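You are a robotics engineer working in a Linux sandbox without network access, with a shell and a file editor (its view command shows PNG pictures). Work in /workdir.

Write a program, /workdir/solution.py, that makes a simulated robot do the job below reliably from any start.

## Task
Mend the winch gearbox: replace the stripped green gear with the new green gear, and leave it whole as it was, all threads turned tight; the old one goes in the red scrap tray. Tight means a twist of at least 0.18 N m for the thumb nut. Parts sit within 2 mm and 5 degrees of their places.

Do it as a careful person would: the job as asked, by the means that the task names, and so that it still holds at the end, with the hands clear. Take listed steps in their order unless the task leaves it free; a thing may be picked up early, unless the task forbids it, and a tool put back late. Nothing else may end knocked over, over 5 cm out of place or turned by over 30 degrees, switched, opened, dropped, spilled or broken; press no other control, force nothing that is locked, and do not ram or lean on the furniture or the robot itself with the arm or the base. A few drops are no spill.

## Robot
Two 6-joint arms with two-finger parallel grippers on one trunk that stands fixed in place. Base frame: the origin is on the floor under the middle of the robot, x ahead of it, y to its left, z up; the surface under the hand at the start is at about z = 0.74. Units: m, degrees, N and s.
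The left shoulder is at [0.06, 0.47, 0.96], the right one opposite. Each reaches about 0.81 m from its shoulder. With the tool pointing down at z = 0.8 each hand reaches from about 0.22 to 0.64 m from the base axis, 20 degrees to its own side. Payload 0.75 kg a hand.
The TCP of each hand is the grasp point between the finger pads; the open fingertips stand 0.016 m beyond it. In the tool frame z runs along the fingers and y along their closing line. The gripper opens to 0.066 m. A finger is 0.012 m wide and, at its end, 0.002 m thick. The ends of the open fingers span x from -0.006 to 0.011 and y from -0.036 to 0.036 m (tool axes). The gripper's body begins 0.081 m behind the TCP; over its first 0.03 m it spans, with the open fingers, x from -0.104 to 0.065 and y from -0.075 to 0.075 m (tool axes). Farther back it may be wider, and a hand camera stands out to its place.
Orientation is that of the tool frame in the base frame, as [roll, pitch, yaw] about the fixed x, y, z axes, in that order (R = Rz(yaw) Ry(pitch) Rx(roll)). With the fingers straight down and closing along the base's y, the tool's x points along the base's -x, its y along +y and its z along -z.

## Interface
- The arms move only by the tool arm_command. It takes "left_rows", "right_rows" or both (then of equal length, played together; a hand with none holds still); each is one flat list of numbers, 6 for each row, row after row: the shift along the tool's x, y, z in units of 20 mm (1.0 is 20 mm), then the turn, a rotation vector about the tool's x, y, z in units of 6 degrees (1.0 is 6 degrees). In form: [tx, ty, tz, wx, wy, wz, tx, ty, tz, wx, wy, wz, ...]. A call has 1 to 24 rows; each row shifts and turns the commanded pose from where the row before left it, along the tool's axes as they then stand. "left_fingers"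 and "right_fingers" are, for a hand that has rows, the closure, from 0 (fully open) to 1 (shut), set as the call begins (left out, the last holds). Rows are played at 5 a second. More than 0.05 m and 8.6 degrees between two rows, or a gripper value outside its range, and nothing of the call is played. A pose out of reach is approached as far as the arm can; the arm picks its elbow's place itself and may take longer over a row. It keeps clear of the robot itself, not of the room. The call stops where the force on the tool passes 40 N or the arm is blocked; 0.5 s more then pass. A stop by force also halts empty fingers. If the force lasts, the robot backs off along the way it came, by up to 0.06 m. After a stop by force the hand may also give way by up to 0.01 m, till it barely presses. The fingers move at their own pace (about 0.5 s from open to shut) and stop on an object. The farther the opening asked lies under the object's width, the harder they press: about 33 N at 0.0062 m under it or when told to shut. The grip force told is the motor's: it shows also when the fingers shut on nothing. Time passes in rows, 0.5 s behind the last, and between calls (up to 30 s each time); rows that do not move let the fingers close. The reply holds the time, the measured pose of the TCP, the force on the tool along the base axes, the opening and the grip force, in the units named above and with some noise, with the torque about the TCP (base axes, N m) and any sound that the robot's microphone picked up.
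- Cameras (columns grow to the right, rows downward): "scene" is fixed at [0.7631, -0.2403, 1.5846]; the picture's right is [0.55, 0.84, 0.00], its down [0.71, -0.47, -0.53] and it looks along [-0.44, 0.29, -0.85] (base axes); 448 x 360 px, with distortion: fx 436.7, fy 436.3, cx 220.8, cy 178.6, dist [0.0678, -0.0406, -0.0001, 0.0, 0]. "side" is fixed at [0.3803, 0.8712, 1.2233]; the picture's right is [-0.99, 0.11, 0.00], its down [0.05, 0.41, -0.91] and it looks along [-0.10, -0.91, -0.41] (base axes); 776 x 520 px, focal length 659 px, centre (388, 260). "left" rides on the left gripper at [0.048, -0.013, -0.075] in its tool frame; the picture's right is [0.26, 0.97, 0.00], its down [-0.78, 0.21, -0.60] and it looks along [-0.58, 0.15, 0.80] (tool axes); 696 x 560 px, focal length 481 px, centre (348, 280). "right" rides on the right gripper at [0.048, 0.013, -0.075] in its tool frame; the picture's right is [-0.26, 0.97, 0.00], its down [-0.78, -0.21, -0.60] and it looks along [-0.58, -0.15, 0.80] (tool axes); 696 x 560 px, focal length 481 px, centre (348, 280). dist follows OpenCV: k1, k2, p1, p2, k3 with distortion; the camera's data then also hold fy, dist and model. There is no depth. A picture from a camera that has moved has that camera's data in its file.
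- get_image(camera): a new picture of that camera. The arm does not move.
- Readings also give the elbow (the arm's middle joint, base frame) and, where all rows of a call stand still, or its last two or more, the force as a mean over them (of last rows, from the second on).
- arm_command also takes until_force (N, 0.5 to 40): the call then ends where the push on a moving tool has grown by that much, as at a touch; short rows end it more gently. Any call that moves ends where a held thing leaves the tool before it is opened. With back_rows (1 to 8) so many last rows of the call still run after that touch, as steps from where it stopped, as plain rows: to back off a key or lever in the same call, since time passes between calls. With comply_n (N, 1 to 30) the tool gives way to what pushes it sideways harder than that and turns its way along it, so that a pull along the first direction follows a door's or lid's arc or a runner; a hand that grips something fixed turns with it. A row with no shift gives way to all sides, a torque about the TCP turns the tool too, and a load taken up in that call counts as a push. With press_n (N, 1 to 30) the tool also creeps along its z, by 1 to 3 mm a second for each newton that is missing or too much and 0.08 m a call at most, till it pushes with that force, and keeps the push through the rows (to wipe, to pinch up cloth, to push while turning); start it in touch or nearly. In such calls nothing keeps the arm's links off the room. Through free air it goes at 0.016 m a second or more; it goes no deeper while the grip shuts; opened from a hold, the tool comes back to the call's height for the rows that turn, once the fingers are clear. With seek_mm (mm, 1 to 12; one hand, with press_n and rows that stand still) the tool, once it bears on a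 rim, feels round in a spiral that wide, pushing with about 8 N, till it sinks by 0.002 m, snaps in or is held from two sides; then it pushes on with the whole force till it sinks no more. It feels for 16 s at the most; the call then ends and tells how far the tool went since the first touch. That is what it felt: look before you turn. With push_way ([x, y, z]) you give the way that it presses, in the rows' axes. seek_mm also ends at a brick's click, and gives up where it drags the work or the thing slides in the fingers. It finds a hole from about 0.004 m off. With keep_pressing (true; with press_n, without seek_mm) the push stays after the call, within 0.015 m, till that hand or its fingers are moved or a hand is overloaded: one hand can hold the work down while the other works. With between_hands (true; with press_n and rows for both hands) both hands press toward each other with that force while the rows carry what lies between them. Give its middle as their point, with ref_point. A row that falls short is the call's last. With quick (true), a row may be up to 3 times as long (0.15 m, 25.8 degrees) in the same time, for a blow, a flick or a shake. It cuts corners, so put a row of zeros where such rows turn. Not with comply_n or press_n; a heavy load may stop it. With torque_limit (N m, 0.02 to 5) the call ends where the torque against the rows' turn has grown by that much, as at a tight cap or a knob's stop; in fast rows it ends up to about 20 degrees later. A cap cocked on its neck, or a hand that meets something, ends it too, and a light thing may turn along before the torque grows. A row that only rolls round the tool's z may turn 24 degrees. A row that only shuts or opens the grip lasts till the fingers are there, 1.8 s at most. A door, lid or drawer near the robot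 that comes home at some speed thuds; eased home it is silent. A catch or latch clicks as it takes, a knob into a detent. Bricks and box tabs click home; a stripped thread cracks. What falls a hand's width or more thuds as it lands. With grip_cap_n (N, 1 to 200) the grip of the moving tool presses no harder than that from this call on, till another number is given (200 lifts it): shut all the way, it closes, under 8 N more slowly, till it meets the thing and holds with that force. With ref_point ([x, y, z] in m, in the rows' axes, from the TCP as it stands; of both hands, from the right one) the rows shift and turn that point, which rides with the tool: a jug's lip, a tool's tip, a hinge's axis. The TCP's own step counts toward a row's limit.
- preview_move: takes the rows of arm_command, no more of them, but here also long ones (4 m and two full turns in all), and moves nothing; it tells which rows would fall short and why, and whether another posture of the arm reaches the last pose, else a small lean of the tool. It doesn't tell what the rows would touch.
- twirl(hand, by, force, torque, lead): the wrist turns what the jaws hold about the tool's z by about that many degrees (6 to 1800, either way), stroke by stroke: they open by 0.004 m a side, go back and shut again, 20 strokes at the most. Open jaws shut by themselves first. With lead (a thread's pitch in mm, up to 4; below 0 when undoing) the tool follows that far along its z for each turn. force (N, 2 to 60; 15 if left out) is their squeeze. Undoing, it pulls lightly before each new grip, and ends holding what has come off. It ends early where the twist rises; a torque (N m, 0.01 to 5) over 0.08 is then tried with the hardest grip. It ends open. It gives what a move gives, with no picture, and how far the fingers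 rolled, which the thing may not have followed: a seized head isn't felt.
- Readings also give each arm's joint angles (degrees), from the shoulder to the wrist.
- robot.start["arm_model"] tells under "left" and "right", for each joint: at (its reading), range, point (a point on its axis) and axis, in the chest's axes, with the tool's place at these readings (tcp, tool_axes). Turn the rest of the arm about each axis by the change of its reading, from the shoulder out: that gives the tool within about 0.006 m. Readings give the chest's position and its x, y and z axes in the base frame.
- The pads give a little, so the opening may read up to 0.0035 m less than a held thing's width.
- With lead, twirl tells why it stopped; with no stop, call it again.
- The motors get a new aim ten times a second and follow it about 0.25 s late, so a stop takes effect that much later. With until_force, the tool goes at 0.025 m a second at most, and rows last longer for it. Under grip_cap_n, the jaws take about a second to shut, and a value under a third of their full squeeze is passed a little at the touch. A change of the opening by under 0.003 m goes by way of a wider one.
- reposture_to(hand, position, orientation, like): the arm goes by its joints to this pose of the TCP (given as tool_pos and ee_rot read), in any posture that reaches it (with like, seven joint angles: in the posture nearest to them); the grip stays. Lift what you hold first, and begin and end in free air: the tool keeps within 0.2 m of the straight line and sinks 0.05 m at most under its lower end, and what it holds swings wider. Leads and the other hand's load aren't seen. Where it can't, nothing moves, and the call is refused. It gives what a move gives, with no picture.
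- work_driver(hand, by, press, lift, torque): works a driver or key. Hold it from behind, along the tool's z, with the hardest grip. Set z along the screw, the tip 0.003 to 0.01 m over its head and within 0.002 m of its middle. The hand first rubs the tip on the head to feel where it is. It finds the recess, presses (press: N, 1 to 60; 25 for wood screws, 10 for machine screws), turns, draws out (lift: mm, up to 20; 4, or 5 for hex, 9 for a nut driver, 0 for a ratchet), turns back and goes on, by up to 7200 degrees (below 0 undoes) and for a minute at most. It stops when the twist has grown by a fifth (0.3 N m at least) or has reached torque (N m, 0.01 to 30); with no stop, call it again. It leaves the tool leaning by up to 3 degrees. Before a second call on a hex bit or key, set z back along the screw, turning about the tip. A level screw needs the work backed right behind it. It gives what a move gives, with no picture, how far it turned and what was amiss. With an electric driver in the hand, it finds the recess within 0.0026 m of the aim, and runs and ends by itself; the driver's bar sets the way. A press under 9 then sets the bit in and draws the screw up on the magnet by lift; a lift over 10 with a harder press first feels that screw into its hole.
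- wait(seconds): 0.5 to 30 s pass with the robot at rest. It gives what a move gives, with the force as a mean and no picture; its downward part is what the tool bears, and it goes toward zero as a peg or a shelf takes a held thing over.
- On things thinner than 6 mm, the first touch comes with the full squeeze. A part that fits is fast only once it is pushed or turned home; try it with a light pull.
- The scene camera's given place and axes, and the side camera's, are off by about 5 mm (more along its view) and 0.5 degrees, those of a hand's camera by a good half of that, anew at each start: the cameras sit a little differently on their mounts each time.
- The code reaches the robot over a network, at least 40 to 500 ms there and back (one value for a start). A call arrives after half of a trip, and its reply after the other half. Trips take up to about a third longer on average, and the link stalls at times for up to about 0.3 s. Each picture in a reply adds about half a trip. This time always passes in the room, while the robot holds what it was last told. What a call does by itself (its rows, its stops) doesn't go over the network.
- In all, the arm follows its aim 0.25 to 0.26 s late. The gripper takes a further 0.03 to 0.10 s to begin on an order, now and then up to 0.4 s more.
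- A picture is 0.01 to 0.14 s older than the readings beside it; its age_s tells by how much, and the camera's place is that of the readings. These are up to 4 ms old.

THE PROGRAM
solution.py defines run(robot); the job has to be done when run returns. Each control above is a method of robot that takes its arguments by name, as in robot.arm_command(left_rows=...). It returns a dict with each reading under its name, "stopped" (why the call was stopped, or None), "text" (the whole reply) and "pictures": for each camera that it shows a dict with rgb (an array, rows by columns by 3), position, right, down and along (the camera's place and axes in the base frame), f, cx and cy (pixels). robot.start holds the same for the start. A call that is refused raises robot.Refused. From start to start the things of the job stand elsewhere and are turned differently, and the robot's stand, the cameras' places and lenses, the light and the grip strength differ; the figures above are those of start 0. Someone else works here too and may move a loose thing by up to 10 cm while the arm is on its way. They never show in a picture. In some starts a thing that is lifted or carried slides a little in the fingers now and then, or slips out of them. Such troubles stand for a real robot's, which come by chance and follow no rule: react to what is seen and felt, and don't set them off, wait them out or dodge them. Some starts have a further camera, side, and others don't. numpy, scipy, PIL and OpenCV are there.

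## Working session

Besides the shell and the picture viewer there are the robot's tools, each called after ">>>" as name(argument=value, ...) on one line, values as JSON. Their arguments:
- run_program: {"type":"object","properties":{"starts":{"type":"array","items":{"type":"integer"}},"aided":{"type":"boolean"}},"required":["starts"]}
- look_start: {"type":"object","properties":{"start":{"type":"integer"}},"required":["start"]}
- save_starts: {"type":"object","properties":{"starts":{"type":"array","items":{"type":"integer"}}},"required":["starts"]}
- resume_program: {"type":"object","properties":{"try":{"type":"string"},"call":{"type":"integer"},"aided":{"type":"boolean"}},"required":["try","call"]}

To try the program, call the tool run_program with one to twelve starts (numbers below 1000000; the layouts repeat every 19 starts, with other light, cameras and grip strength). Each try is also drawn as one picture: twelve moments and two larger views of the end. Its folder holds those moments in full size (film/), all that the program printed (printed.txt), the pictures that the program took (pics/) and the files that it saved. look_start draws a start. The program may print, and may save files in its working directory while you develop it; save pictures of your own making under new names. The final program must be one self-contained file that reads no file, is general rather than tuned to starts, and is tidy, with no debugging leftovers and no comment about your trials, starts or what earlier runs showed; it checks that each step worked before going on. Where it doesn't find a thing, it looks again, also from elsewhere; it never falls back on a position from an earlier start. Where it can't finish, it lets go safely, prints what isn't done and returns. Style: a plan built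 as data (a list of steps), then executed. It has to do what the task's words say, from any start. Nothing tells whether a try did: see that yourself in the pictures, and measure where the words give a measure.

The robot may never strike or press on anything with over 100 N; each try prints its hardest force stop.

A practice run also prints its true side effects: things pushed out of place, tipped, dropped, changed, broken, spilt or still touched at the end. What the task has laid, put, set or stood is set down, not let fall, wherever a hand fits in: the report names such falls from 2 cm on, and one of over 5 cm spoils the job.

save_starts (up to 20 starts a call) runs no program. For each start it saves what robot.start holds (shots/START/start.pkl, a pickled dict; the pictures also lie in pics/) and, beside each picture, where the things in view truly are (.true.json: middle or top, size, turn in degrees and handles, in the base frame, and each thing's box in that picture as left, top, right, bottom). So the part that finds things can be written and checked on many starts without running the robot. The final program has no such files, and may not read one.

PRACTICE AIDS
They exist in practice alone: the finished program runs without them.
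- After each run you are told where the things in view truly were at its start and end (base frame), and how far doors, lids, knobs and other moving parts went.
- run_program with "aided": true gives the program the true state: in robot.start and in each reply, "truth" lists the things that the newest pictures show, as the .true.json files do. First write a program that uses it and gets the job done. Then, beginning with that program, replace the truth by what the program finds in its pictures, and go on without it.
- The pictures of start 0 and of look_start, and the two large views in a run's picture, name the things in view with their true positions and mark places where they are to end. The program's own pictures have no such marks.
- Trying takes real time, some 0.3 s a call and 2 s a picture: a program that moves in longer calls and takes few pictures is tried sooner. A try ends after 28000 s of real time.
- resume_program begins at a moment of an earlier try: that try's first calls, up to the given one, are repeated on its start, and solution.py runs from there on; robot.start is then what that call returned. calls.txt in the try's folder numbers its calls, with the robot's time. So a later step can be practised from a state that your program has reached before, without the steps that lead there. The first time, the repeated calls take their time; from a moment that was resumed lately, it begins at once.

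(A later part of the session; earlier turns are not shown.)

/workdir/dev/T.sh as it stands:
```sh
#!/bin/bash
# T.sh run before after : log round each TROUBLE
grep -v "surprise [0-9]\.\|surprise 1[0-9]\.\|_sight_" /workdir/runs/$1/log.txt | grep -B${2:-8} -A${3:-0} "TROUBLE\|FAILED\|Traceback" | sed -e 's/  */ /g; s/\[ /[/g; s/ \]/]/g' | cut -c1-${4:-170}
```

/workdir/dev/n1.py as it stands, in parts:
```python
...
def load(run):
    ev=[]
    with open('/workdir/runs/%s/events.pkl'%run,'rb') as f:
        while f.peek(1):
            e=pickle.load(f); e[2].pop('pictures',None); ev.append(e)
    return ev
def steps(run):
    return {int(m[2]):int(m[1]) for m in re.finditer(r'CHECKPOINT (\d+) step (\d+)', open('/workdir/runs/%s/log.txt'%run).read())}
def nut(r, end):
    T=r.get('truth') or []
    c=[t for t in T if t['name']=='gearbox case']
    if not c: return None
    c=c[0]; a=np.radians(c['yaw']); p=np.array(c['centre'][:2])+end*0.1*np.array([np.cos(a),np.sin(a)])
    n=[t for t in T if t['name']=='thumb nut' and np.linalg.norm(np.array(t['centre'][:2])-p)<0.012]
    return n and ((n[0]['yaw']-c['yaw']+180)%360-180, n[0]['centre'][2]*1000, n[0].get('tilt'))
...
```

>>> run_program(starts=[111,112,113,114,115,116,117,119,120,121,122,124], aided=true)

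```text
start 111: the program ran to its end; ended at 898 s after 470 calls; force stops 0; side effects: none; picture: runs/032_start111/film.png
truly, at the start (base frame, m): gearbox case middle [0.375, 0.061, 0.786], turned -129.0 degrees; orange gear middle [0.387, 0.075, 0.795], turned -129.0 degrees; green gear middle [0.402, 0.372, 0.757], turned 31.0 degrees; blue drum gear middle [0.341, 0.018, 0.804], turned -129.0 degrees; bridge bar middle [0.375, 0.061, 0.822], turned -129.0 degrees; thumb nut middle [0.438, 0.139, 0.832], turned -129.0 degrees; thumb nut middle [0.313, -0.017, 0.832], turned -129.0 degrees; stripped green gear middle [0.366, 0.045, 0.8], turned -129.0 degrees; winch scrap top [0.373, -0.178, 0.744], turned 150.0 degrees; peg board middle [0.44, 0.288, 0.752], turned -92.0 degrees; red scrap tray middle [0.373, -0.178, 0.755], turned 150.0 degrees; forty-tooth gear middle [0.58, 0.179, 0.747], turned -126.0 degrees; twenty-four-tooth gear middle [0.58, 0.12, 0.747], turned -50.0 degrees; fifteen-hole beam middle [0.578, 0.334, 0.749], turned -88.0 degrees; gears tray middle [0.61, 0.12, 0.76], turned -90.0 degrees; thirty-six-tooth gear middle [0.58, 0.061, 0.747], turned -78.0 degrees
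truly, at the end (base frame, m): gearbox case middle [0.372, 0.059, 0.786], turned -129.0 degrees; orange gear middle [0.384, 0.073, 0.795], turned -127.0 degrees; green gear middle [0.361, 0.045, 0.8], turned -8.0 degrees; blue drum gear middle [0.338, 0.017, 0.804], turned -134.0 degrees; bridge bar middle [0.373, 0.059, 0.822], turned -129.0 degrees; thumb nut middle [0.435, 0.137, 0.832], turned 143.0 degrees; thumb nut middle [0.31, -0.019, 0.832], turned 135.0 degrees; stripped green gear middle [0.38, -0.177, 0.761], turned -137.0 degrees; winch scrap top [0.373, -0.178, 0.744], turned 150.0 degrees; programming lead plug middle [0.531, 0.669, 0.968], turned -90.0 degrees; main mouse middle [0.416, 0.624, 0.761], turned -48.0 degrees; main mouse second button middle [0.446, 0.631, 0.767], slid to -0.0 (shut 0.0, open 0.001); main mouse main button middle [0.426, 0.653, 0.767], slid to -0.0 (shut 0.0, open 0.001); hard mouse pad middle [0.387, 0.643, 0.741], turned -87.0 degrees; peg board middle [0.44, 0.288, 0.752], turned -92.0 degrees; memory stick middle [0.534, 0.434, 0.744], turned -70.0 degrees
truly, parts that move: generator crank turns from 0 (shut) to 360 (open) degrees: -0 at the start, -0 to -0 on the way, -0 at the end; generator pinion turns from 0 (shut) to 360 (open) degrees: 0 at the start, 0 to 0 on the way, 0 at the end; main mouse second button slides from 0 (shut) to 1 (open) mm: -0 at the start, -0 to -0 on the way, -0 at the end; main mouse main button slides from 0 (shut) to 1 (open) mm: -0 at the start, -0 to -0 on the way, -0 at the end; tower power button slides from 0 (shut) to 2 (open) mm: -0 at the start, -0 to -0 on the way, -0 at the end; main mouse wheel turns from 0 (shut) to 360 (open) degrees: -0 at the start, -0 to -0 on the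 way, -0 at the end; top drawer slides from 0 (shut) to 380 (open) mm: 0 at the start, 0 to 0 on the way, 0 at the end
Reached step 13 of 13

start 112: the program ran to its end; ended at 988 s after 479 calls; force stops 0; side effects: none; picture: runs/032_start112/film.png
truly, at the start (base frame, m): gearbox case middle [0.368, -0.016, 0.786], turned -124.0 degrees; orange gear middle [0.379, -0.001, 0.795], turned -124.0 degrees; green gear middle [0.503, 0.242, 0.77], turned 89.0 degrees; blue drum gear middle [0.338, -0.061, 0.804], turned -124.0 degrees; bridge bar middle [0.368, -0.016, 0.822], turned -124.0 degrees; thumb nut middle [0.425, 0.067, 0.832], turned -124.0 degrees; thumb nut middle [0.312, -0.098, 0.832], turned -124.0 degrees; stripped green gear middle [0.36, -0.032, 0.8], turned -124.0 degrees; winch scrap top [0.408, -0.305, 0.744], turned -59.0 degrees; red scrap tray middle [0.408, -0.305, 0.755], turned -59.0 degrees; nine-hole beam middle [0.56, -0.26, 0.745], turned -28.0 degrees; model wheel middle [0.594, -0.1, 0.755], turned -58.0 degrees; peg board middle [0.435, 0.26, 0.752], turned -84.0 degrees; wheels tray middle [0.62, -0.1, 0.76], turned -90.0 degrees; model wheel middle [0.646, -0.16, 0.755], turned -62.0 degrees; thirty-six-tooth gear middle [0.59, -0.34, 0.743], turned -90.0 degrees
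truly, at the end (base frame, m): gearbox case middle [0.363, -0.016, 0.786], turned -122.0 degrees; orange gear middle [0.372, 0.0, 0.795], turned -121.0 degrees; green gear middle [0.353, -0.031, 0.8], turned 70.0 degrees; blue drum gear middle [0.334, -0.062, 0.804], turned -125.0 degrees; bridge bar middle [0.363, -0.016, 0.822], turned -122.0 degrees; thumb nut middle [0.416, 0.069, 0.832], turned 133.0 degrees; thumb nut middle [0.31, -0.101, 0.832], turned 132.0 degrees; stripped green gear middle [0.409, -0.309, 0.761], turned -150.0 degrees; winch scrap top [0.408, -0.305, 0.744], turned -59.0 degrees; main mouse middle [0.416, 0.624, 0.761], turned -48.0 degrees; main mouse second button middle [0.446, 0.631, 0.767], slid to -0.0 (shut 0.0, open 0.001); red scrap tray middle [0.408, -0.305, 0.755], turned -59.0 degrees; hard mouse pad middle [0.387, 0.643, 0.741], turned -87.0 degrees; memory stick middle [0.534, 0.434, 0.744], turned -70.0 degrees; peg board middle [0.435, 0.26, 0.752], turned -84.0 degrees; fifteen-hole beam middle [0.578, 0.334, 0.749], turned -88.0 degrees
truly, parts that move: main mouse second button slides from 0 (shut) to 1 (open) mm: -0 at the start, -0 to -0 on the way, -0 at the end; main mouse wheel turns from 0 (shut) to 360 (open) degrees: -0 at the start, -0 to -0 on the way, -0 at the end; generator crank turns from 0 (shut) to 360 (open) degrees: -0 at the start, -0 to -0 on the way, -0 at the end; generator pinion turns from 0 (shut) to 360 (open) degrees: 0 at the start, 0 to 0 on the way, 0 at the end; tower power button slides from 0 (shut) to 2 (open) mm: -0 at the start, -0 to -0 on the way, -0 at the end; top drawer slides from 0 (shut) to 380 (open) mm: 0 at the start, 0 to 0 on the way, 0 at the end
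Reached step 13 of 13

start 113: the program ran to its end; ended at 818 s after 476 calls; force stops 0; side effects: none; picture: runs/032_start113/film.png
truly, at the start (base frame, m): gearbox case middle [0.431, -0.004, 0.786], turned -87.0 degrees; orange gear middle [0.43, 0.015, 0.795], turned -87.0 degrees; green gear middle [0.368, 0.19, 0.757], turned -47.0 degrees; blue drum gear middle [0.434, -0.058, 0.804], turned -87.0 degrees; bridge bar middle [0.431, -0.004, 0.822], turned -87.0 degrees; thumb nut middle [0.426, 0.096, 0.832], turned -87.0 degrees; thumb nut middle [0.436, -0.103, 0.832], turned -87.0 degrees; stripped green gear middle [0.434, -0.022, 0.8], turned -87.0 degrees; winch scrap top [0.369, -0.222, 0.744], turned -127.0 degrees; red scrap tray middle [0.369, -0.222, 0.755], turned -127.0 degrees; nine-hole beam middle [0.56, -0.21, 0.745], turned -28.0 degrees; peg board middle [0.409, 0.305, 0.752], turned -91.0 degrees; thirty-six-tooth gear middle [0.59, -0.29, 0.743], turned -90.0 degrees; model wheel middle [0.594, -0.05, 0.755], turned -58.0 degrees; model wheel middle [0.646, -0.11, 0.755], turned -62.0 degrees; wheels tray middle [0.62, -0.05, 0.76], turned -90.0 degrees
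truly, at the end (base frame, m): gearbox case middle [0.423, -0.003, 0.786], turned -84.0 degrees; orange gear middle [0.421, 0.015, 0.795], turned -82.0 degrees; green gear middle [0.425, -0.021, 0.8], turned -17.0 degrees; blue drum gear middle [0.429, -0.057, 0.804], turned -83.0 degrees; bridge bar middle [0.423, -0.003, 0.822], turned -84.0 degrees; thumb nut middle [0.412, 0.097, 0.832], turned -175.0 degrees; thumb nut middle [0.434, -0.102, 0.832], turned -176.0 degrees; stripped green gear middle [0.37, -0.225, 0.761], turned -100.0 degrees; winch scrap top [0.369, -0.222, 0.744], turned -127.0 degrees; peg board middle [0.409, 0.305, 0.752], turned -91.0 degrees; programming lead plug middle [0.532, 0.719, 0.968], turned -90.0 degrees; main mouse middle [0.416, 0.674, 0.761], turned -48.0 degrees; memory stick middle [0.534, 0.484, 0.744], turned -70.0 degrees; main mouse second button middle [0.446, 0.681, 0.767], slid to -0.0 (shut 0.0, open 0.001); disc tray middle [0.608, 0.682, 1.036], slid to 0.0 (shut 0.0, open 0.14); hard mouse pad middle [0.387, 0.693, 0.741], turned -87.0 degrees
truly, parts that move: main mouse second button slides from 0 (shut) to 1 (open) mm: -0 at the start, -0 to -0 on the way, -0 at the end; generator crank turns from 0 (shut) to 360 (open) degrees: -0 at the start, -0 to -0 on the way, -0 at the end; generator pinion turns from 0 (shut) to 360 (open) degrees: 0 at the start, 0 to 0 on the way, 0 at the end; main mouse main button slides from 0 (shut) to 1 (open) mm: -0 at the start, -0 to -0 on the way, -0 at the end; tower power button slides from 0 (shut) to 2 (open) mm: -0 at the start, -0 to -0 on the way, -0 at the end; disc tray slides from 0 (shut) to 140 (open) mm: 0 at the start, 0 to 0 on the way, 0 at the end; main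 mouse wheel turns from 0 (shut) to 360 (open) degrees: -0 at the start, -0 to -0 on the way, -0 at the end
Reached step 13 of 13

start 114: the program ran to its end; ended at 811 s after 486 calls; force stops 0; side effects: none; picture: runs/032_start114/film.png
truly, at the start (base frame, m): gearbox case middle [0.437, 0.046, 0.786], turned -113.0 degrees; orange gear middle [0.444, 0.063, 0.795], turned -113.0 degrees; green gear middle [0.413, 0.346, 0.764], turned -134.0 degrees; blue drum gear middle [0.416, -0.004, 0.804], turned -113.0 degrees; bridge bar middle [0.437, 0.046, 0.822], turned -113.0 degrees; thumb nut middle [0.475, 0.138, 0.832], turned -113.0 degrees; thumb nut middle [0.398, -0.046, 0.832], turned -113.0 degrees; stripped green gear middle [0.432, 0.028, 0.8], turned -113.0 degrees; winch scrap top [0.438, -0.162, 0.744], turned -102.0 degrees; peg board middle [0.446, 0.295, 0.752], turned -75.0 degrees; red scrap tray middle [0.438, -0.162, 0.755], turned -102.0 degrees; forty-tooth gear middle [0.63, 0.229, 0.747], turned -126.0 degrees; twenty-four-tooth gear middle [0.63, 0.17, 0.747], turned -50.0 degrees; thirty-six-tooth gear middle [0.63, 0.111, 0.747], turned -78.0 degrees; gears tray middle [0.66, 0.17, 0.76], turned -90.0 degrees; fifteen-hole beam middle [0.628, 0.384, 0.749], turned -88.0 degrees
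truly, at the end (base frame, m): gearbox case middle [0.432, 0.045, 0.786], turned -113.0 degrees; orange gear middle [0.44, 0.062, 0.795], turned -112.0 degrees; green gear middle [0.425, 0.028, 0.8], turned -158.0 degrees; blue drum gear middle [0.411, -0.005, 0.804], turned 167.0 degrees; bridge bar middle [0.432, 0.045, 0.822], turned -114.0 degrees; thumb nut middle [0.472, 0.137, 0.832], turned 160.0 degrees; thumb nut middle [0.392, -0.047, 0.832], turned 157.0 degrees; stripped green gear middle [0.443, -0.162, 0.761], turned -123.0 degrees; winch scrap top [0.438, -0.162, 0.744], turned -102.0 degrees; eject button middle [0.591, 0.621, 1.014], slid to -0.0 (shut 0.0, open 0.002); peg board middle [0.446, 0.295, 0.752], turned -75.0 degrees; main mouse middle [0.466, 0.674, 0.761], turned -48.0 degrees; hard mouse pad middle [0.437, 0.693, 0.741], turned -87.0 degrees; main mouse second button middle [0.496, 0.681, 0.767], slid to -0.0 (shut 0.0, open 0.001); main mouse wheel middle [0.487, 0.693, 0.767], turned to -0.0 degrees (shut 0.0, open 360.0); main mouse main button middle [0.477, 0.703, 0.767], slid to -0.0 (shut 0.0, open 0.001)
truly, parts that move: eject button slides from 0 (shut) to 2 (open) mm: -0 at the start, -0 to -0 on the way, -0 at the end; main mouse second button slides from 0 (shut) to 1 (open) mm: -0 at the start, -0 to -0 on the way, -0 at the end; main mouse wheel turns from 0 (shut) to 360 (open) degrees: -0 at the start, -0 to -0 on the way, -0 at the end; generator crank turns from 0 (shut) to 360 (open) degrees: -0 at the start, -0 to -0 on the way, -0 at the end; main mouse main button slides from 0 (shut) to 1 (open) mm: -0 at the start, -0 to -0 on the way, -0 at the end; top drawer slides from 0 (shut) to 380 (open) mm: 0 at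 the start, 0 to 0 on the way, 0 at the end
Reached step 13 of 13

start 115: the program ran to its end; ended at 894 s after 500 calls; force stops 0; side effects: none; picture: runs/032_start115/film.png
truly, at the start (base frame, m): gearbox case middle [0.458, -0.142, 0.786], turned -89.0 degrees; orange gear middle [0.458, -0.124, 0.795], turned -89.0 degrees; green gear middle [0.489, 0.107, 0.763], turned -36.0 degrees; blue drum gear middle [0.459, -0.196, 0.804], turned -89.0 degrees; bridge bar middle [0.458, -0.142, 0.822], turned -89.0 degrees; thumb nut middle [0.457, -0.042, 0.832], turned -89.0 degrees; thumb nut middle [0.459, -0.242, 0.832], turned -89.0 degrees; stripped green gear middle [0.461, -0.16, 0.8], turned -89.0 degrees; winch scrap top [0.414, -0.369, 0.744], turned -110.0 degrees; peg board middle [0.401, 0.142, 0.752], turned -68.0 degrees; twenty-four-tooth gear middle [0.58, 0.02, 0.747], turned -50.0 degrees; thirty-six-tooth gear middle [0.58, -0.039, 0.747], turned -78.0 degrees; forty-tooth gear middle [0.58, 0.079, 0.747], turned -126.0 degrees; gears tray middle [0.61, 0.02, 0.76], turned -90.0 degrees; red scrap tray middle [0.414, -0.369, 0.755], turned -110.0 degrees; forty-tooth gear middle [0.64, 0.02, 0.747], turned -95.0 degrees
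truly, at the end (base frame, m): gearbox case middle [0.456, -0.142, 0.786], turned -88.0 degrees; orange gear middle [0.455, -0.124, 0.795], turned -89.0 degrees; green gear middle [0.457, -0.16, 0.8], turned -48.0 degrees; blue drum gear middle [0.458, -0.196, 0.804], turned -90.0 degrees; bridge bar middle [0.456, -0.142, 0.822], turned -88.0 degrees; thumb nut middle [0.452, -0.042, 0.832], turned 173.0 degrees; thumb nut middle [0.46, -0.242, 0.832], turned -177.0 degrees; stripped green gear middle [0.418, -0.371, 0.761], turned -127.0 degrees; winch scrap top [0.414, -0.369, 0.744], turned -110.0 degrees; main mouse middle [0.416, 0.524, 0.761], turned -48.0 degrees; main mouse second button middle [0.446, 0.531, 0.767], slid to -0.0 (shut 0.0, open 0.001); hard mouse pad middle [0.387, 0.543, 0.741], turned -87.0 degrees; red scrap tray middle [0.414, -0.369, 0.755], turned -110.0 degrees; memory stick middle [0.534, 0.334, 0.744], turned -70.0 degrees; nine-hole beam middle [0.56, -0.36, 0.745], turned -28.0 degrees; thirty-six-tooth gear middle [0.59, -0.44, 0.743], turned -90.0 degrees
truly, parts that move: main mouse second button slides from 0 (shut) to 1 (open) mm: -0 at the start, -0 to -0 on the way, -0 at the end; main mouse wheel turns from 0 (shut) to 360 (open) degrees: -0 at the start, -0 to -0 on the way, -0 at the end; main mouse main button slides from 0 (shut) to 1 (open) mm: -0 at the start, -0 to -0 on the way, -0 at the end; tower power button slides from 0 (shut) to 2 (open) mm: -0 at the start, -0 to -0 on the way, -0 at the end; top drawer slides from 0 (shut) to 380 (open) mm: 0 at the start, 0 to 0 on the way, 0 at the end
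Reached step 13 of 13

start 116: the program ran to its end; ended at 916 s after 485 calls; force stops 0; side effects: none; picture: runs/032_start116/film.png
truly, at the start (base frame, m): gearbox case middle [0.331, 0.054, 0.786], turned -55.0 degrees; orange gear middle [0.321, 0.069, 0.795], turned -55.0 degrees; green gear middle [0.33, 0.238, 0.769], turned 3.0 degrees; blue drum gear middle [0.363, 0.01, 0.804], turned -55.0 degrees; bridge bar middle [0.331, 0.054, 0.822], turned -55.0 degrees; thumb nut middle [0.274, 0.136, 0.832], turned -55.0 degrees; thumb nut middle [0.389, -0.027, 0.832], turned -55.0 degrees; stripped green gear middle [0.344, 0.041, 0.8], turned -55.0 degrees; winch scrap top [0.38, -0.191, 0.744], turned -95.0 degrees; peg board middle [0.373, 0.277, 0.752], turned -84.0 degrees; red scrap tray middle [0.38, -0.191, 0.755], turned -95.0 degrees; twenty-four-tooth gear middle [0.53, 0.17, 0.747], turned -50.0 degrees; forty-tooth gear middle [0.53, 0.229, 0.747], turned -126.0 degrees; thirty-six-tooth gear middle [0.53, 0.111, 0.747], turned -78.0 degrees; gears tray middle [0.56, 0.17, 0.76], turned -90.0 degrees; nine-hole beam middle [0.51, -0.21, 0.745], turned -28.0 degrees
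truly, at the end (base frame, m): gearbox case middle [0.329, 0.06, 0.786], turned -59.0 degrees; orange gear middle [0.32, 0.075, 0.795], turned -58.0 degrees; green gear middle [0.339, 0.044, 0.8], turned -19.0 degrees; blue drum gear middle [0.357, 0.013, 0.804], turned -60.0 degrees; bridge bar middle [0.329, 0.059, 0.822], turned -59.0 degrees; thumb nut middle [0.277, 0.145, 0.832], turned -156.0 degrees; thumb nut middle [0.381, -0.026, 0.832], turned -114.0 degrees; stripped green gear middle [0.381, -0.19, 0.761], turned -66.0 degrees; winch scrap top [0.38, -0.191, 0.744], turned -95.0 degrees; memory stick middle [0.484, 0.484, 0.744], turned -70.0 degrees; main mouse middle [0.366, 0.674, 0.761], turned -48.0 degrees; peg board middle [0.373, 0.277, 0.752], turned -84.0 degrees; generator pinion middle [0.623, -0.485, 0.84], turned to 0.0 degrees (shut 0.0, open 360.0); generator crank middle [0.613, -0.45, 0.823], turned to -0.0 degrees (shut 0.0, open 360.0); hard mouse pad middle [0.337, 0.693, 0.741], turned -87.0 degrees; fifteen-hole beam middle [0.528, 0.384, 0.749], turned -88.0 degrees
truly, parts that move: generator crank turns from 0 (shut) to 360 (open) degrees: -0 at the start, -0 to -0 on the way, -0 at the end; tower power button slides from 0 (shut) to 2 (open) mm: -0 at the start, -0 to -0 on the way, -0 at the end; generator pinion turns from 0 (shut) to 360 (open) degrees: 0 at the start, 0 to 0 on the way, 0 at the end
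fit the bridge bar: the bridge bar is not in the fingers
Reached step 13 of 13

start 117: the program ran to its end; ended at 814 s after 472 calls; force stops 0; side effects: none; picture: runs/032_start117/film.png
truly, at the start (base frame, m): gearbox case middle [0.413, 0.001, 0.786], turned -71.0 degrees; orange gear middle [0.407, 0.018, 0.795], turned -71.0 degrees; green gear middle [0.494, 0.272, 0.77], turned 3.0 degrees; blue drum gear middle [0.43, -0.051, 0.804], turned -71.0 degrees; bridge bar middle [0.413, 0.001, 0.822], turned -71.0 degrees; thumb nut middle [0.38, 0.096, 0.832], turned -71.0 degrees; thumb nut middle [0.445, -0.094, 0.832], turned -71.0 degrees; stripped green gear middle [0.421, -0.016, 0.8], turned -71.0 degrees; winch scrap top [0.482, -0.299, 0.744], turned -89.0 degrees; peg board middle [0.426, 0.247, 0.752], turned -69.0 degrees; twenty-four-tooth gear middle [0.63, 0.12, 0.747], turned -50.0 degrees; forty-tooth gear middle [0.63, 0.179, 0.747], turned -126.0 degrees; thirty-six-tooth gear middle [0.63, 0.061, 0.747], turned -78.0 degrees; gears tray middle [0.66, 0.12, 0.76], turned -90.0 degrees; red scrap tray middle [0.482, -0.299, 0.755], turned -89.0 degrees; fifteen-hole beam middle [0.628, 0.334, 0.749], turned -88.0 degrees
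truly, at the end (base frame, m): gearbox case middle [0.409, 0.002, 0.786], turned -73.0 degrees; orange gear middle [0.404, 0.02, 0.795], turned -74.0 degrees; green gear middle [0.415, -0.015, 0.8], turned -72.0 degrees; blue drum gear middle [0.426, -0.049, 0.804], turned -73.0 degrees; bridge bar middle [0.41, 0.002, 0.822], turned -73.0 degrees; thumb nut middle [0.379, 0.098, 0.832], turned -166.0 degrees; thumb nut middle [0.439, -0.093, 0.832], turned -165.0 degrees; stripped green gear middle [0.486, -0.3, 0.761], turned -109.0 degrees; winch scrap top [0.482, -0.299, 0.744], turned -89.0 degrees; main mouse middle [0.466, 0.624, 0.761], turned -48.0 degrees; hard mouse pad middle [0.437, 0.643, 0.741], turned -87.0 degrees; main mouse second button middle [0.496, 0.631, 0.767], slid to -0.0 (shut 0.0, open 0.001); red scrap tray middle [0.482, -0.299, 0.755], turned -89.0 degrees; peg board middle [0.425, 0.247, 0.752], turned -68.0 degrees; memory stick middle [0.584, 0.434, 0.744], turned -70.0 degrees; fifteen-hole beam middle [0.628, 0.334, 0.749], turned -88.0 degrees
truly, parts that move: generator crank turns from 0 (shut) to 360 (open) degrees: -0 at the start, -0 to -0 on the way, -0 at the end; main mouse second button slides from 0 (shut) to 1 (open) mm: -0 at the start, -0 to -0 on the way, -0 at the end; main mouse main button slides from 0 (shut) to 1 (open) mm: -0 at the start, -0 to -0 on the way, -0 at the end; main mouse wheel turns from 0 (shut) to 360 (open) degrees: -0 at the start, -0 to -0 on the way, -0 at the end; tower power button slides from 0 (shut) to 2 (open) mm: -0 at the start, -0 to -0 on the way, -0 at the end; generator pinion turns from 0 (shut) to 360 (open) degrees: 0 at the start, 0 to 0 on the way, 0 at the end; top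 drawer slides from 0 (shut) to 380 (open) mm: 0 at the start, 0 to 0 on the way, 0 at the end
Reached step 13 of 13

start 119: the program ran to its end; ended at 893 s after 497 calls; force stops 0; side effects: none; picture: runs/032_start119/film.png
truly, at the start (base frame, m): gearbox case middle [0.342, 0.054, 0.786], turned -43.0 degrees; orange gear middle [0.329, 0.067, 0.795], turned -43.0 degrees; green gear middle [0.352, 0.279, 0.767], turned -117.0 degrees; blue drum gear middle [0.382, 0.017, 0.804], turned -43.0 degrees; bridge bar middle [0.342, 0.054, 0.822], turned -43.0 degrees; thumb nut middle [0.269, 0.123, 0.832], turned -43.0 degrees; thumb nut middle [0.415, -0.014, 0.832], turned -43.0 degrees; stripped green gear middle [0.357, 0.044, 0.8], turned -43.0 degrees; winch scrap top [0.317, -0.166, 0.744], turned 50.0 degrees; red scrap tray middle [0.317, -0.166, 0.755], turned 50.0 degrees; peg board middle [0.392, 0.236, 0.752], turned -90.0 degrees; forty-tooth gear middle [0.53, 0.179, 0.747], turned -126.0 degrees; model wheel middle [0.544, -0.1, 0.755], turned -58.0 degrees; fifteen-hole beam middle [0.528, 0.334, 0.749], turned -88.0 degrees; eleven-hole beam middle [0.556, 0.34, 0.749], turned -91.0 degrees; twenty-four-tooth gear middle [0.53, 0.12, 0.747], turned -50.0 degrees
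truly, at the end (base frame, m): gearbox case middle [0.341, 0.055, 0.786], turned -46.0 degrees; orange gear middle [0.328, 0.068, 0.795], turned -45.0 degrees; green gear middle [0.354, 0.042, 0.8], turned -159.0 degrees; blue drum gear middle [0.379, 0.016, 0.804], turned -45.0 degrees; bridge bar middle [0.341, 0.055, 0.822], turned -46.0 degrees; thumb nut middle [0.272, 0.128, 0.832], turned -135.0 degrees; thumb nut middle [0.41, -0.017, 0.832], turned -120.0 degrees; stripped green gear middle [0.32, -0.161, 0.761], turned -54.0 degrees; winch scrap top [0.318, -0.166, 0.744], turned 50.0 degrees; programming lead plug middle [0.481, 0.669, 0.968], turned -90.0 degrees; main mouse middle [0.366, 0.624, 0.761], turned -48.0 degrees; main mouse second button middle [0.396, 0.631, 0.767], slid to -0.0 (shut 0.0, open 0.001); memory stick middle [0.484, 0.434, 0.744], turned -70.0 degrees; hard mouse pad middle [0.337, 0.643, 0.741], turned -87.0 degrees; generator crank middle [0.613, -0.5, 0.823], turned to -0.0 degrees (shut 0.0, open 360.0); generator pinion middle [0.623, -0.535, 0.84], turned to 0.0 degrees (shut 0.0, open 360.0)
truly, parts that move: generator crank turns from 0 (shut) to 360 (open) degrees: -0 at the start, -0 to -0 on the way, -0 at the end; main mouse second button slides from 0 (shut) to 1 (open) mm: -0 at the start, -0 to -0 on the way, -0 at the end; tower power button slides from 0 (shut) to 2 (open) mm: -0 at the start, -0 to -0 on the way, -0 at the end; main mouse wheel turns from 0 (shut) to 360 (open) degrees: -0 at the start, -0 to -0 on the way, -0 at the end; main mouse main button slides from 0 (shut) to 1 (open) mm: -0 at the start, -0 to -0 on the way, -0 at the end; generator pinion turns from 0 (shut) to 360 (open) degrees: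 0 at the start, 0 to 0 on the way, 0 at the end
fit the bridge bar: the bridge bar is no longer where it was
Reached step 13 of 13

start 120: the program ran to its end; ended at 940 s after 485 calls; force stops 0; side effects: none; picture: runs/032_start120/film.png
truly, at the start (base frame, m): gearbox case middle [0.36, -0.056, 0.786], turned -92.0 degrees; orange gear middle [0.361, -0.038, 0.795], turned -92.0 degrees; green gear middle [0.443, 0.155, 0.757], turned 9.0 degrees; blue drum gear middle [0.359, -0.111, 0.804], turned -92.0 degrees; bridge bar middle [0.36, -0.056, 0.822], turned -92.0 degrees; thumb nut middle [0.363, 0.044, 0.832], turned -92.0 degrees; thumb nut middle [0.358, -0.156, 0.832], turned -92.0 degrees; stripped green gear middle [0.362, -0.075, 0.8], turned -92.0 degrees; winch scrap top [0.37, -0.293, 0.744], turned -122.0 degrees; red scrap tray middle [0.37, -0.293, 0.755], turned -122.0 degrees; peg board middle [0.406, 0.292, 0.752], turned -64.0 degrees; thirty-six-tooth gear middle [0.58, 0.061, 0.747], turned -78.0 degrees; twenty-four-tooth gear middle [0.58, 0.12, 0.747], turned -50.0 degrees; nine-hole beam middle [0.56, -0.26, 0.745], turned -28.0 degrees; forty-tooth gear middle [0.58, 0.179, 0.747], turned -126.0 degrees; gears tray middle [0.61, 0.12, 0.76], turned -90.0 degrees
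truly, at the end (base frame, m): gearbox case middle [0.355, -0.054, 0.786], turned -90.0 degrees; orange gear middle [0.354, -0.036, 0.795], turned -88.0 degrees; green gear middle [0.354, -0.072, 0.8], turned -23.0 degrees; blue drum gear middle [0.354, -0.108, 0.804], turned -100.0 degrees; bridge bar middle [0.354, -0.053, 0.822], turned -90.0 degrees; thumb nut middle [0.354, 0.046, 0.832], turned -171.0 degrees; thumb nut middle [0.355, -0.154, 0.832], turned 174.0 degrees; stripped green gear middle [0.377, -0.297, 0.761], turned -125.0 degrees; winch scrap top [0.37, -0.293, 0.744], turned -122.0 degrees; main mouse middle [0.416, 0.624, 0.761], turned -48.0 degrees; red scrap tray middle [0.37, -0.293, 0.755], turned -122.0 degrees; main mouse second button middle [0.446, 0.631, 0.767], slid to -0.0 (shut 0.0, open 0.001); hard mouse pad middle [0.387, 0.643, 0.741], turned -87.0 degrees; peg board middle [0.406, 0.292, 0.752], turned -64.0 degrees; memory stick middle [0.534, 0.434, 0.744], turned -70.0 degrees; generator crank middle [0.663, -0.5, 0.823], turned to -0.0 degrees (shut 0.0, open 360.0)
truly, parts that move: main mouse second button slides from 0 (shut) to 1 (open) mm: -0 at the start, -0 to -0 on the way, -0 at the end; main mouse wheel turns from 0 (shut) to 360 (open) degrees: -0 at the start, -0 to -0 on the way, -0 at the end; generator crank turns from 0 (shut) to 360 (open) degrees: -0 at the start, -0 to -0 on the way, -0 at the end; generator pinion turns from 0 (shut) to 360 (open) degrees: 0 at the start, 0 to 0 on the way, 0 at the end; main mouse main button slides from 0 (shut) to 1 (open) mm: -0 at the start, -0 to -0 on the way, -0 at the end; tower power button slides from 0 (shut) to 2 (open) mm: -0 at the start, -0 to -0 on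 the way, -0 at the end; top drawer slides from 0 (shut) to 380 (open) mm: 0 at the start, 0 to 0 on the way, 0 at the end
fit the drum gear: the drum gear is no longer where it was
Reached step 13 of 13

start 121: the program ran to its end; ended at 904 s after 495 calls; force stops 0; side effects: none; picture: runs/032_start121/film.png
truly, at the start (base frame, m): gearbox case middle [0.288, -0.021, 0.786], turned -89.0 degrees; orange gear middle [0.288, -0.003, 0.795], turned -89.0 degrees; green gear middle [0.431, 0.13, 0.757], turned -106.0 degrees; blue drum gear middle [0.289, -0.075, 0.804], turned -89.0 degrees; bridge bar middle [0.288, -0.021, 0.822], turned -89.0 degrees; thumb nut middle [0.286, 0.079, 0.832], turned -89.0 degrees; thumb nut middle [0.29, -0.121, 0.832], turned -89.0 degrees; stripped green gear middle [0.291, -0.039, 0.8], turned -89.0 degrees; winch scrap top [0.365, -0.288, 0.744], turned -81.0 degrees; peg board middle [0.316, 0.253, 0.752], turned -92.0 degrees; thirty-six-tooth gear middle [0.53, 0.061, 0.747], turned -78.0 degrees; twenty-four-tooth gear middle [0.53, 0.12, 0.747], turned -50.0 degrees; forty-tooth gear middle [0.53, 0.179, 0.747], turned -126.0 degrees; gears tray middle [0.56, 0.12, 0.76], turned -90.0 degrees; red scrap tray middle [0.365, -0.288, 0.755], turned -81.0 degrees; forty-tooth gear middle [0.59, 0.12, 0.747], turned -95.0 degrees
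truly, at the end (base frame, m): gearbox case middle [0.284, -0.018, 0.786], turned -88.0 degrees; orange gear middle [0.283, 0.0, 0.795], turned -89.0 degrees; green gear middle [0.285, -0.037, 0.8], turned -116.0 degrees; blue drum gear middle [0.286, -0.073, 0.804], turned -76.0 degrees; bridge bar middle [0.284, -0.019, 0.822], turned -88.0 degrees; thumb nut middle [0.28, 0.082, 0.832], turned -178.0 degrees; thumb nut middle [0.288, -0.118, 0.832], turned -179.0 degrees; stripped green gear middle [0.371, -0.29, 0.761], turned -107.0 degrees; winch scrap top [0.365, -0.288, 0.744], turned -81.0 degrees; main mouse middle [0.366, 0.624, 0.761], turned -48.0 degrees; main mouse second button middle [0.396, 0.631, 0.767], slid to -0.0 (shut 0.0, open 0.001); red scrap tray middle [0.365, -0.288, 0.755], turned -81.0 degrees; hard mouse pad middle [0.337, 0.643, 0.741], turned -87.0 degrees; memory stick middle [0.484, 0.434, 0.744], turned -70.0 degrees; peg board middle [0.316, 0.253, 0.752], turned -92.0 degrees; generator crank middle [0.613, -0.5, 0.823], turned to -0.0 degrees (shut 0.0, open 360.0)
truly, parts that move: main mouse second button slides from 0 (shut) to 1 (open) mm: -0 at the start, -0 to -0 on the way, -0 at the end; generator crank turns from 0 (shut) to 360 (open) degrees: -0 at the start, -0 to -0 on the way, -0 at the end; generator pinion turns from 0 (shut) to 360 (open) degrees: 0 at the start, 0 to 0 on the way, 0 at the end; tower power button slides from 0 (shut) to 2 (open) mm: -0 at the start, -0 to -0 on the way, -0 at the end
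Reached step 13 of 13

start 122: the program ran to its end; ended at 831 s after 480 calls; force stops 0; side effects: none; picture: runs/032_start122/film.png
truly, at the start (base frame, m): gearbox case middle [0.356, -0.125, 0.786], turned -131.0 degrees; orange gear middle [0.368, -0.111, 0.795], turned -131.0 degrees; green gear middle [0.377, 0.172, 0.77], turned -94.0 degrees; blue drum gear middle [0.321, -0.166, 0.804], turned -131.0 degrees; bridge bar middle [0.356, -0.125, 0.822], turned -131.0 degrees; thumb nut middle [0.422, -0.049, 0.832], turned -131.0 degrees; thumb nut middle [0.291, -0.2, 0.832], turned -131.0 degrees; stripped green gear middle [0.346, -0.14, 0.8], turned -131.0 degrees; winch scrap top [0.354, -0.342, 0.744], turned -62.0 degrees; peg board middle [0.32, 0.131, 0.752], turned -68.0 degrees; red scrap tray middle [0.354, -0.342, 0.755], turned -62.0 degrees; nine-hole beam middle [0.51, -0.36, 0.745], turned -28.0 degrees; twenty-four-tooth gear middle [0.53, 0.02, 0.747], turned -50.0 degrees; thirty-six-tooth gear middle [0.53, -0.039, 0.747], turned -78.0 degrees; model wheel middle [0.544, -0.2, 0.755], turned -58.0 degrees; forty-tooth gear middle [0.53, 0.079, 0.747], turned -126.0 degrees
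truly, at the end (base frame, m): gearbox case middle [0.353, -0.129, 0.786], turned -132.0 degrees; orange gear middle [0.365, -0.115, 0.795], turned -130.0 degrees; green gear middle [0.341, -0.142, 0.8], turned -121.0 degrees; blue drum gear middle [0.317, -0.169, 0.804], turned -134.0 degrees; bridge bar middle [0.353, -0.129, 0.822], turned -132.0 degrees; thumb nut middle [0.419, -0.054, 0.832], turned 140.0 degrees; thumb nut middle [0.286, -0.204, 0.832], turned 132.0 degrees; stripped green gear middle [0.353, -0.344, 0.761], turned -153.0 degrees; winch scrap top [0.354, -0.343, 0.744], turned -62.0 degrees; programming lead plug middle [0.481, 0.569, 0.968], turned -90.0 degrees; disc tray middle [0.558, 0.532, 1.036], slid to 0.0 (shut 0.0, open 0.14); main mouse second button middle [0.396, 0.531, 0.767], slid to -0.0 (shut 0.0, open 0.001); main mouse middle [0.366, 0.524, 0.761], turned -48.0 degrees; main mouse main button middle [0.376, 0.553, 0.767], slid to -0.0 (shut 0.0, open 0.001); hard mouse pad middle [0.337, 0.543, 0.741], turned -87.0 degrees; red scrap tray middle [0.354, -0.343, 0.755], turned -62.0 degrees
truly, parts that move: disc tray slides from 0 (shut) to 140 (open) mm: 0 at the start, 0 to 0 on the way, 0 at the end; main mouse main button slides from 0 (shut) to 1 (open) mm: -0 at the start, -0 to -0 on the way, -0 at the end; main mouse second button slides from 0 (shut) to 1 (open) mm: -0 at the start, -0 to -0 on the way, -0 at the end; main mouse wheel turns from 0 (shut) to 360 (open) degrees: -0 at the start, -0 to -0 on the way, -0 at the end; tower power button slides from 0 (shut) to 2 (open) mm: -0 at the start, -0 to -0 on the way, -0 at the end; generator crank turns from 0 (shut) to 360 (open) degrees: -0 at the start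, -0 to -0 on the way, -0 at the end; top drawer slides from 0 (shut) to 380 (open) mm: 0 at the start, 0 to 0 on the way, 0 at the end
take off the bridge bar: the right hand was stopped
Reached step 13 of 13

start 124: the program ran to its end; ended at 1015 s after 544 calls; force stops 0; side effects: none; picture: runs/032_start124/film.png
truly, at the start (base frame, m): gearbox case middle [0.464, 0.052, 0.786], turned -83.0 degrees; orange gear middle [0.462, 0.07, 0.795], turned -83.0 degrees; green gear middle [0.366, 0.369, 0.77], turned -13.0 degrees; blue drum gear middle [0.47, -0.002, 0.804], turned -83.0 degrees; bridge bar middle [0.464, 0.052, 0.822], turned -83.0 degrees; thumb nut middle [0.452, 0.152, 0.832], turned -83.0 degrees; thumb nut middle [0.476, -0.047, 0.832], turned -83.0 degrees; stripped green gear middle [0.468, 0.035, 0.8], turned -83.0 degrees; winch scrap top [0.366, -0.189, 0.744], turned -76.0 degrees; red scrap tray middle [0.366, -0.189, 0.755], turned -76.0 degrees; nine-hole beam middle [0.56, -0.16, 0.745], turned -28.0 degrees; model wheel middle [0.594, 0.0, 0.755], turned -58.0 degrees; peg board middle [0.358, 0.356, 0.752], turned -86.0 degrees; wheels tray middle [0.62, 0.0, 0.76], turned -90.0 degrees; thirty-six-tooth gear middle [0.59, -0.24, 0.743], turned -90.0 degrees; model wheel middle [0.646, -0.06, 0.755], turned -62.0 degrees
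truly, at the end (base frame, m): gearbox case middle [0.462, 0.053, 0.786], turned -85.0 degrees; orange gear middle [0.461, 0.071, 0.795], turned -84.0 degrees; green gear middle [0.464, 0.034, 0.8], turned 79.0 degrees; blue drum gear middle [0.467, -0.001, 0.804], turned -79.0 degrees; bridge bar middle [0.462, 0.052, 0.822], turned -85.0 degrees; thumb nut middle [0.454, 0.152, 0.832], turned 177.0 degrees; thumb nut middle [0.471, -0.047, 0.832], turned -168.0 degrees; stripped green gear middle [0.366, -0.191, 0.761], turned -103.0 degrees; winch scrap top [0.366, -0.189, 0.744], turned -76.0 degrees; peg board middle [0.358, 0.356, 0.752], turned -86.0 degrees; memory stick middle [0.534, 0.534, 0.744], turned -70.0 degrees; main mouse middle [0.416, 0.724, 0.761], turned -48.0 degrees; fifteen-hole beam middle [0.578, 0.434, 0.749], turned -88.0 degrees; main mouse second button middle [0.446, 0.731, 0.767], slid to -0.0 (shut 0.0, open 0.001); rubber stamp middle [0.58, -0.6, 0.779], turned -90.0 degrees; hard mouse pad middle [0.387, 0.743, 0.741], turned -87.0 degrees
truly, parts that move: main mouse second button slides from 0 (shut) to 1 (open) mm: -0 at the start, -0 to -0 on the way, -0 at the end; main mouse wheel turns from 0 (shut) to 360 (open) degrees: -0 at the start, -0 to -0 on the way, -0 at the end; main mouse main button slides from 0 (shut) to 1 (open) mm: -0 at the start, -0 to -0 on the way, -0 at the end; top drawer slides from 0 (shut) to 380 (open) mm: 0 at the start, 0 to 0 on the way, 0 at the end; generator crank turns from 0 (shut) to 360 (open) degrees: -0 at the start, -0 to -0 on the way, -0 at the end
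screw on the motor-end nut: the motor-end nut does not catch its thread
Reached step 13 of 13
```

```bash
cd /workdir && cat > dev/n4.py <<'E'
"""the last turns of each nut: true yaw against the box (from the end) and the wrist's reading"""
import sys; sys.path.insert(0,'/workdir/dev')
from n1 import *
for run in sys.argv[1:]:
    run=run.split('/')[-1]; ev=load(run); S=steps(run)
    for step,end in ((10,-1),(11,1)):
        if step+1 not in S: continue
        rows=[]
        for i in range(S[step],S[step+1]):
            n,a,r=ev[i]
            if n!='arm_command': continue
            h='left' if 'left_rows' in a else 'right'; R=np.reshape(a[h+'_rows'],(-1,6))
            if 0.02<r[h+'_width']<0.03 and abs(R[:,:5]).max()==0 and R[:,5].sum()>0 and nut(r,end):
                z=Rotation.from_euler('xyz',r[h+'_ee_rot'],degrees=True).as_matrix()[:,2]
                rows.append((nut(r,end)[0],abs(np.array(r[h+'_ft_torque'])@z)))
        print(run[4:],step,' '.join('%d:%.2f'%((y-rows[-1][0]+180)%360-180,t) for y,t in rows[-8:]))
E
python dev/n4.py runs/032_*; dev/T.sh 032_start122 6 12 140; dev/T.sh 032_start116 5 0 140
```

```text
start111 10 -161:0.01 -111:0.02 -61:0.02 -10:0.04 42:0.08 27:0.08 13:0.15 0:0.42
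start111 11 29:0.04 15:0.22 10:0.21 6:0.28 1:0.32 0:0.35 0:0.27 0:0.39
start112 10 -66:0.04 -14:0.05 37:0.07 23:0.08 9:0.23 6:0.32 3:0.37 0:0.43
start112 11 -2:0.06 49:0.02 35:0.01 20:0.15 9:0.27 6:0.36 4:0.37 0:0.45
start113 10 -114:0.02 -65:0.02 -15:0.07 37:0.10 22:0.13 8:0.28 3:0.33 0:0.41
start113 11 -162:0.06 -112:0.04 -61:0.02 -10:0.05 42:0.10 27:0.05 13:0.20 0:0.43
start114 10 -13:0.00 36:0.03 22:0.13 9:0.22 4:0.33 4:0.27 3:0.36 0:0.44
start114 11 37:0.02 24:0.11 9:0.28 5:0.33 1:0.36 1:0.27 1:0.33 0:0.41
start115 10 -62:0.05 -11:0.04 38:0.03 25:0.13 11:0.16 1:0.29 1:0.29 0:0.40
start115 11 -117:0.04 -65:0.04 -14:0.03 37:0.09 22:0.07 9:0.18 2:0.31 0:0.51
start116 10 -59:0.07 -9:0.09 43:0.04 30:0.12 16:0.11 6:0.29 4:0.31 0:0.44
start116 11 -164:0.05 -113:0.00 -62:0.04 -10:0.07 41:0.01 26:0.06 12:0.17 0:0.37
start117 10 -12:0.05 38:0.08 25:0.14 11:0.28 6:0.35 5:0.24 3:0.34 0:0.46
start117 11 -59:0.06 -9:0.07 42:0.06 30:0.07 16:0.18 6:0.29 3:0.34 0:0.52
start119 10 -60:0.01 -10:0.08 41:0.06 27:0.07 13:0.20 4:0.22 3:0.36 0:0.40
start119 11 -161:0.05 -113:0.09 -61:0.02 -9:0.04 42:0.03 28:0.11 14:0.18 0:0.43
start120 10 -168:0.04 -119:0.06 -68:0.04 -16:0.06 32:0.08 18:0.12 4:0.27 0:0.39
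start120 11 -61:0.11 -11:0.04 39:0.04 25:0.01 11:0.20 1:0.30 1:0.35 0:0.43
start121 10 -115:0.05 -65:0.02 -13:0.01 35:0.04 19:0.14 6:0.31 2:0.40 0:0.40
start121 11 -8:0.03 43:0.04 29:0.05 15:0.12 4:0.26 4:0.34 2:0.36 0:0.45
start122 10 -166:0.05 -115:0.09 -64:0.04 -15:0.02 37:0.07 23:0.07 9:0.19 0:0.40
start122 11 -61:0.02 -9:0.02 43:0.12 29:0.08 14:0.14 3:0.25 2:0.36 0:0.44
start124 10 -117:0.00 -66:0.06 -14:0.08 36:0.03 22:0.05 8:0.25 3:0.27 0:0.46
start124 11 -116:0.03 -66:0.03 -12:0.03 37:0.04 23:0.10 9:0.25 5:0.29 0:0.40
n074_box_rise_right call 185 score 0.51 n 217 [0.11 -0.22 -0.73] [0.58 -0.39 0.29]
 lifted 30.1 F [2.2 1.6 -8.7]
n075_box_rise_right call 187 score 0.36 n 257 [0.03 -0.77 -0.48] [1.07 -0.26 -0.08]
n076_measure_bridge_bar call 187 score 0.76 n 181 [0.4 0.15 0.06] [-0.19 -0.2 -0.09]
 in hand [-1.13 0.1 16.86] [-0.13 0.12 -57.3] open 19.1 rel [0.02 1.38 30.17] tilt [-0.25 -0.31] yaw -0.3
 call 188 arm_command {} -> stopped in row 15 (right hand): the held thing left the tool; the commanded pose is now the measured one ['clock
TROUBLE take off the bridge bar the right hand was stopped | call 188
n077_measure_bridge_bar call 194 score 0.31 n 249 [5.05 -4.61 -7.94] [-0.94 1.21 -7.68]
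n078_measure_bridge_bar call 194 score 0.29 n 249 [0.66 0.01 0.06] [-0.01 0.02 -0.04]
n079_measure_bridge_bar call 194 score 0.29 n 249 [0.46 -0.26 0.1] [0.03 0.02 0.01]
n080_measure_bridge_bar call 194 score 0.30 n 249 [0.71 0.47 -0.52] [0.01 -0.01 -0.01]
n081_measure_bridge_bar call 194 score 0.30 n 249 [-0.13 0.04 -0.02] [-0.01 0.01 -0.04]
n082_measure_bridge_bar call 194 score 0.80 n 311 [-0.42 -0.78 2.62] [0.79 0.63 0.31]
n083_measure_bridge_bar call 194 score 0.80 n 311 [-0.91 -0.78 1.27] [0.17 -0.08 -0.01]
n084_measure_bridge_bar call 194 score 0.80 n 311 [-0.13 -0.11 0.33] [0.24 0.22 -0.]
n085_measure_bridge_bar call 194 score 0.80 n 311 [-0.25 -0.21 0.6] [0.17 0.31 0.01]
n086_measure_bridge_bar call 194 score 0.80 n 311 [-0.91 -0.76 1.27] [0.17 -0.08 -0.01]
 truth gearbox 355 -124 786 y-131 t0; green g 377 172 770 y-94 t9; blue dr 320 -165 804 y-131 t0; bridge 371 -231 744 y-148 t0; thumb n 388 
CHECKPOINT 194 step 5 take off the drum gear clock 337 cpu 19
n168_measure_bridge_bar call 291 score 0.77 n 200 [0.57 -0.07 1.15] [0.35 0.07 0.05]
n169_measure_bridge_bar call 291 score 0.75 n 160 [-0.43 0.09 1.] [-0.14 -0.11 0.01]
 shut 19.1 F [1.3 -0.2 2.3]
 call 297 arm_command {} -> stopped in row 10 (left hand): the held thing left the tool; the commanded pose is now the measured one ['clock:
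 lifted 27.6 F [-0.8 -0.7 4.2]
TROUBLE fit the bridge bar the bridge bar is not in the fingers | call 298
```

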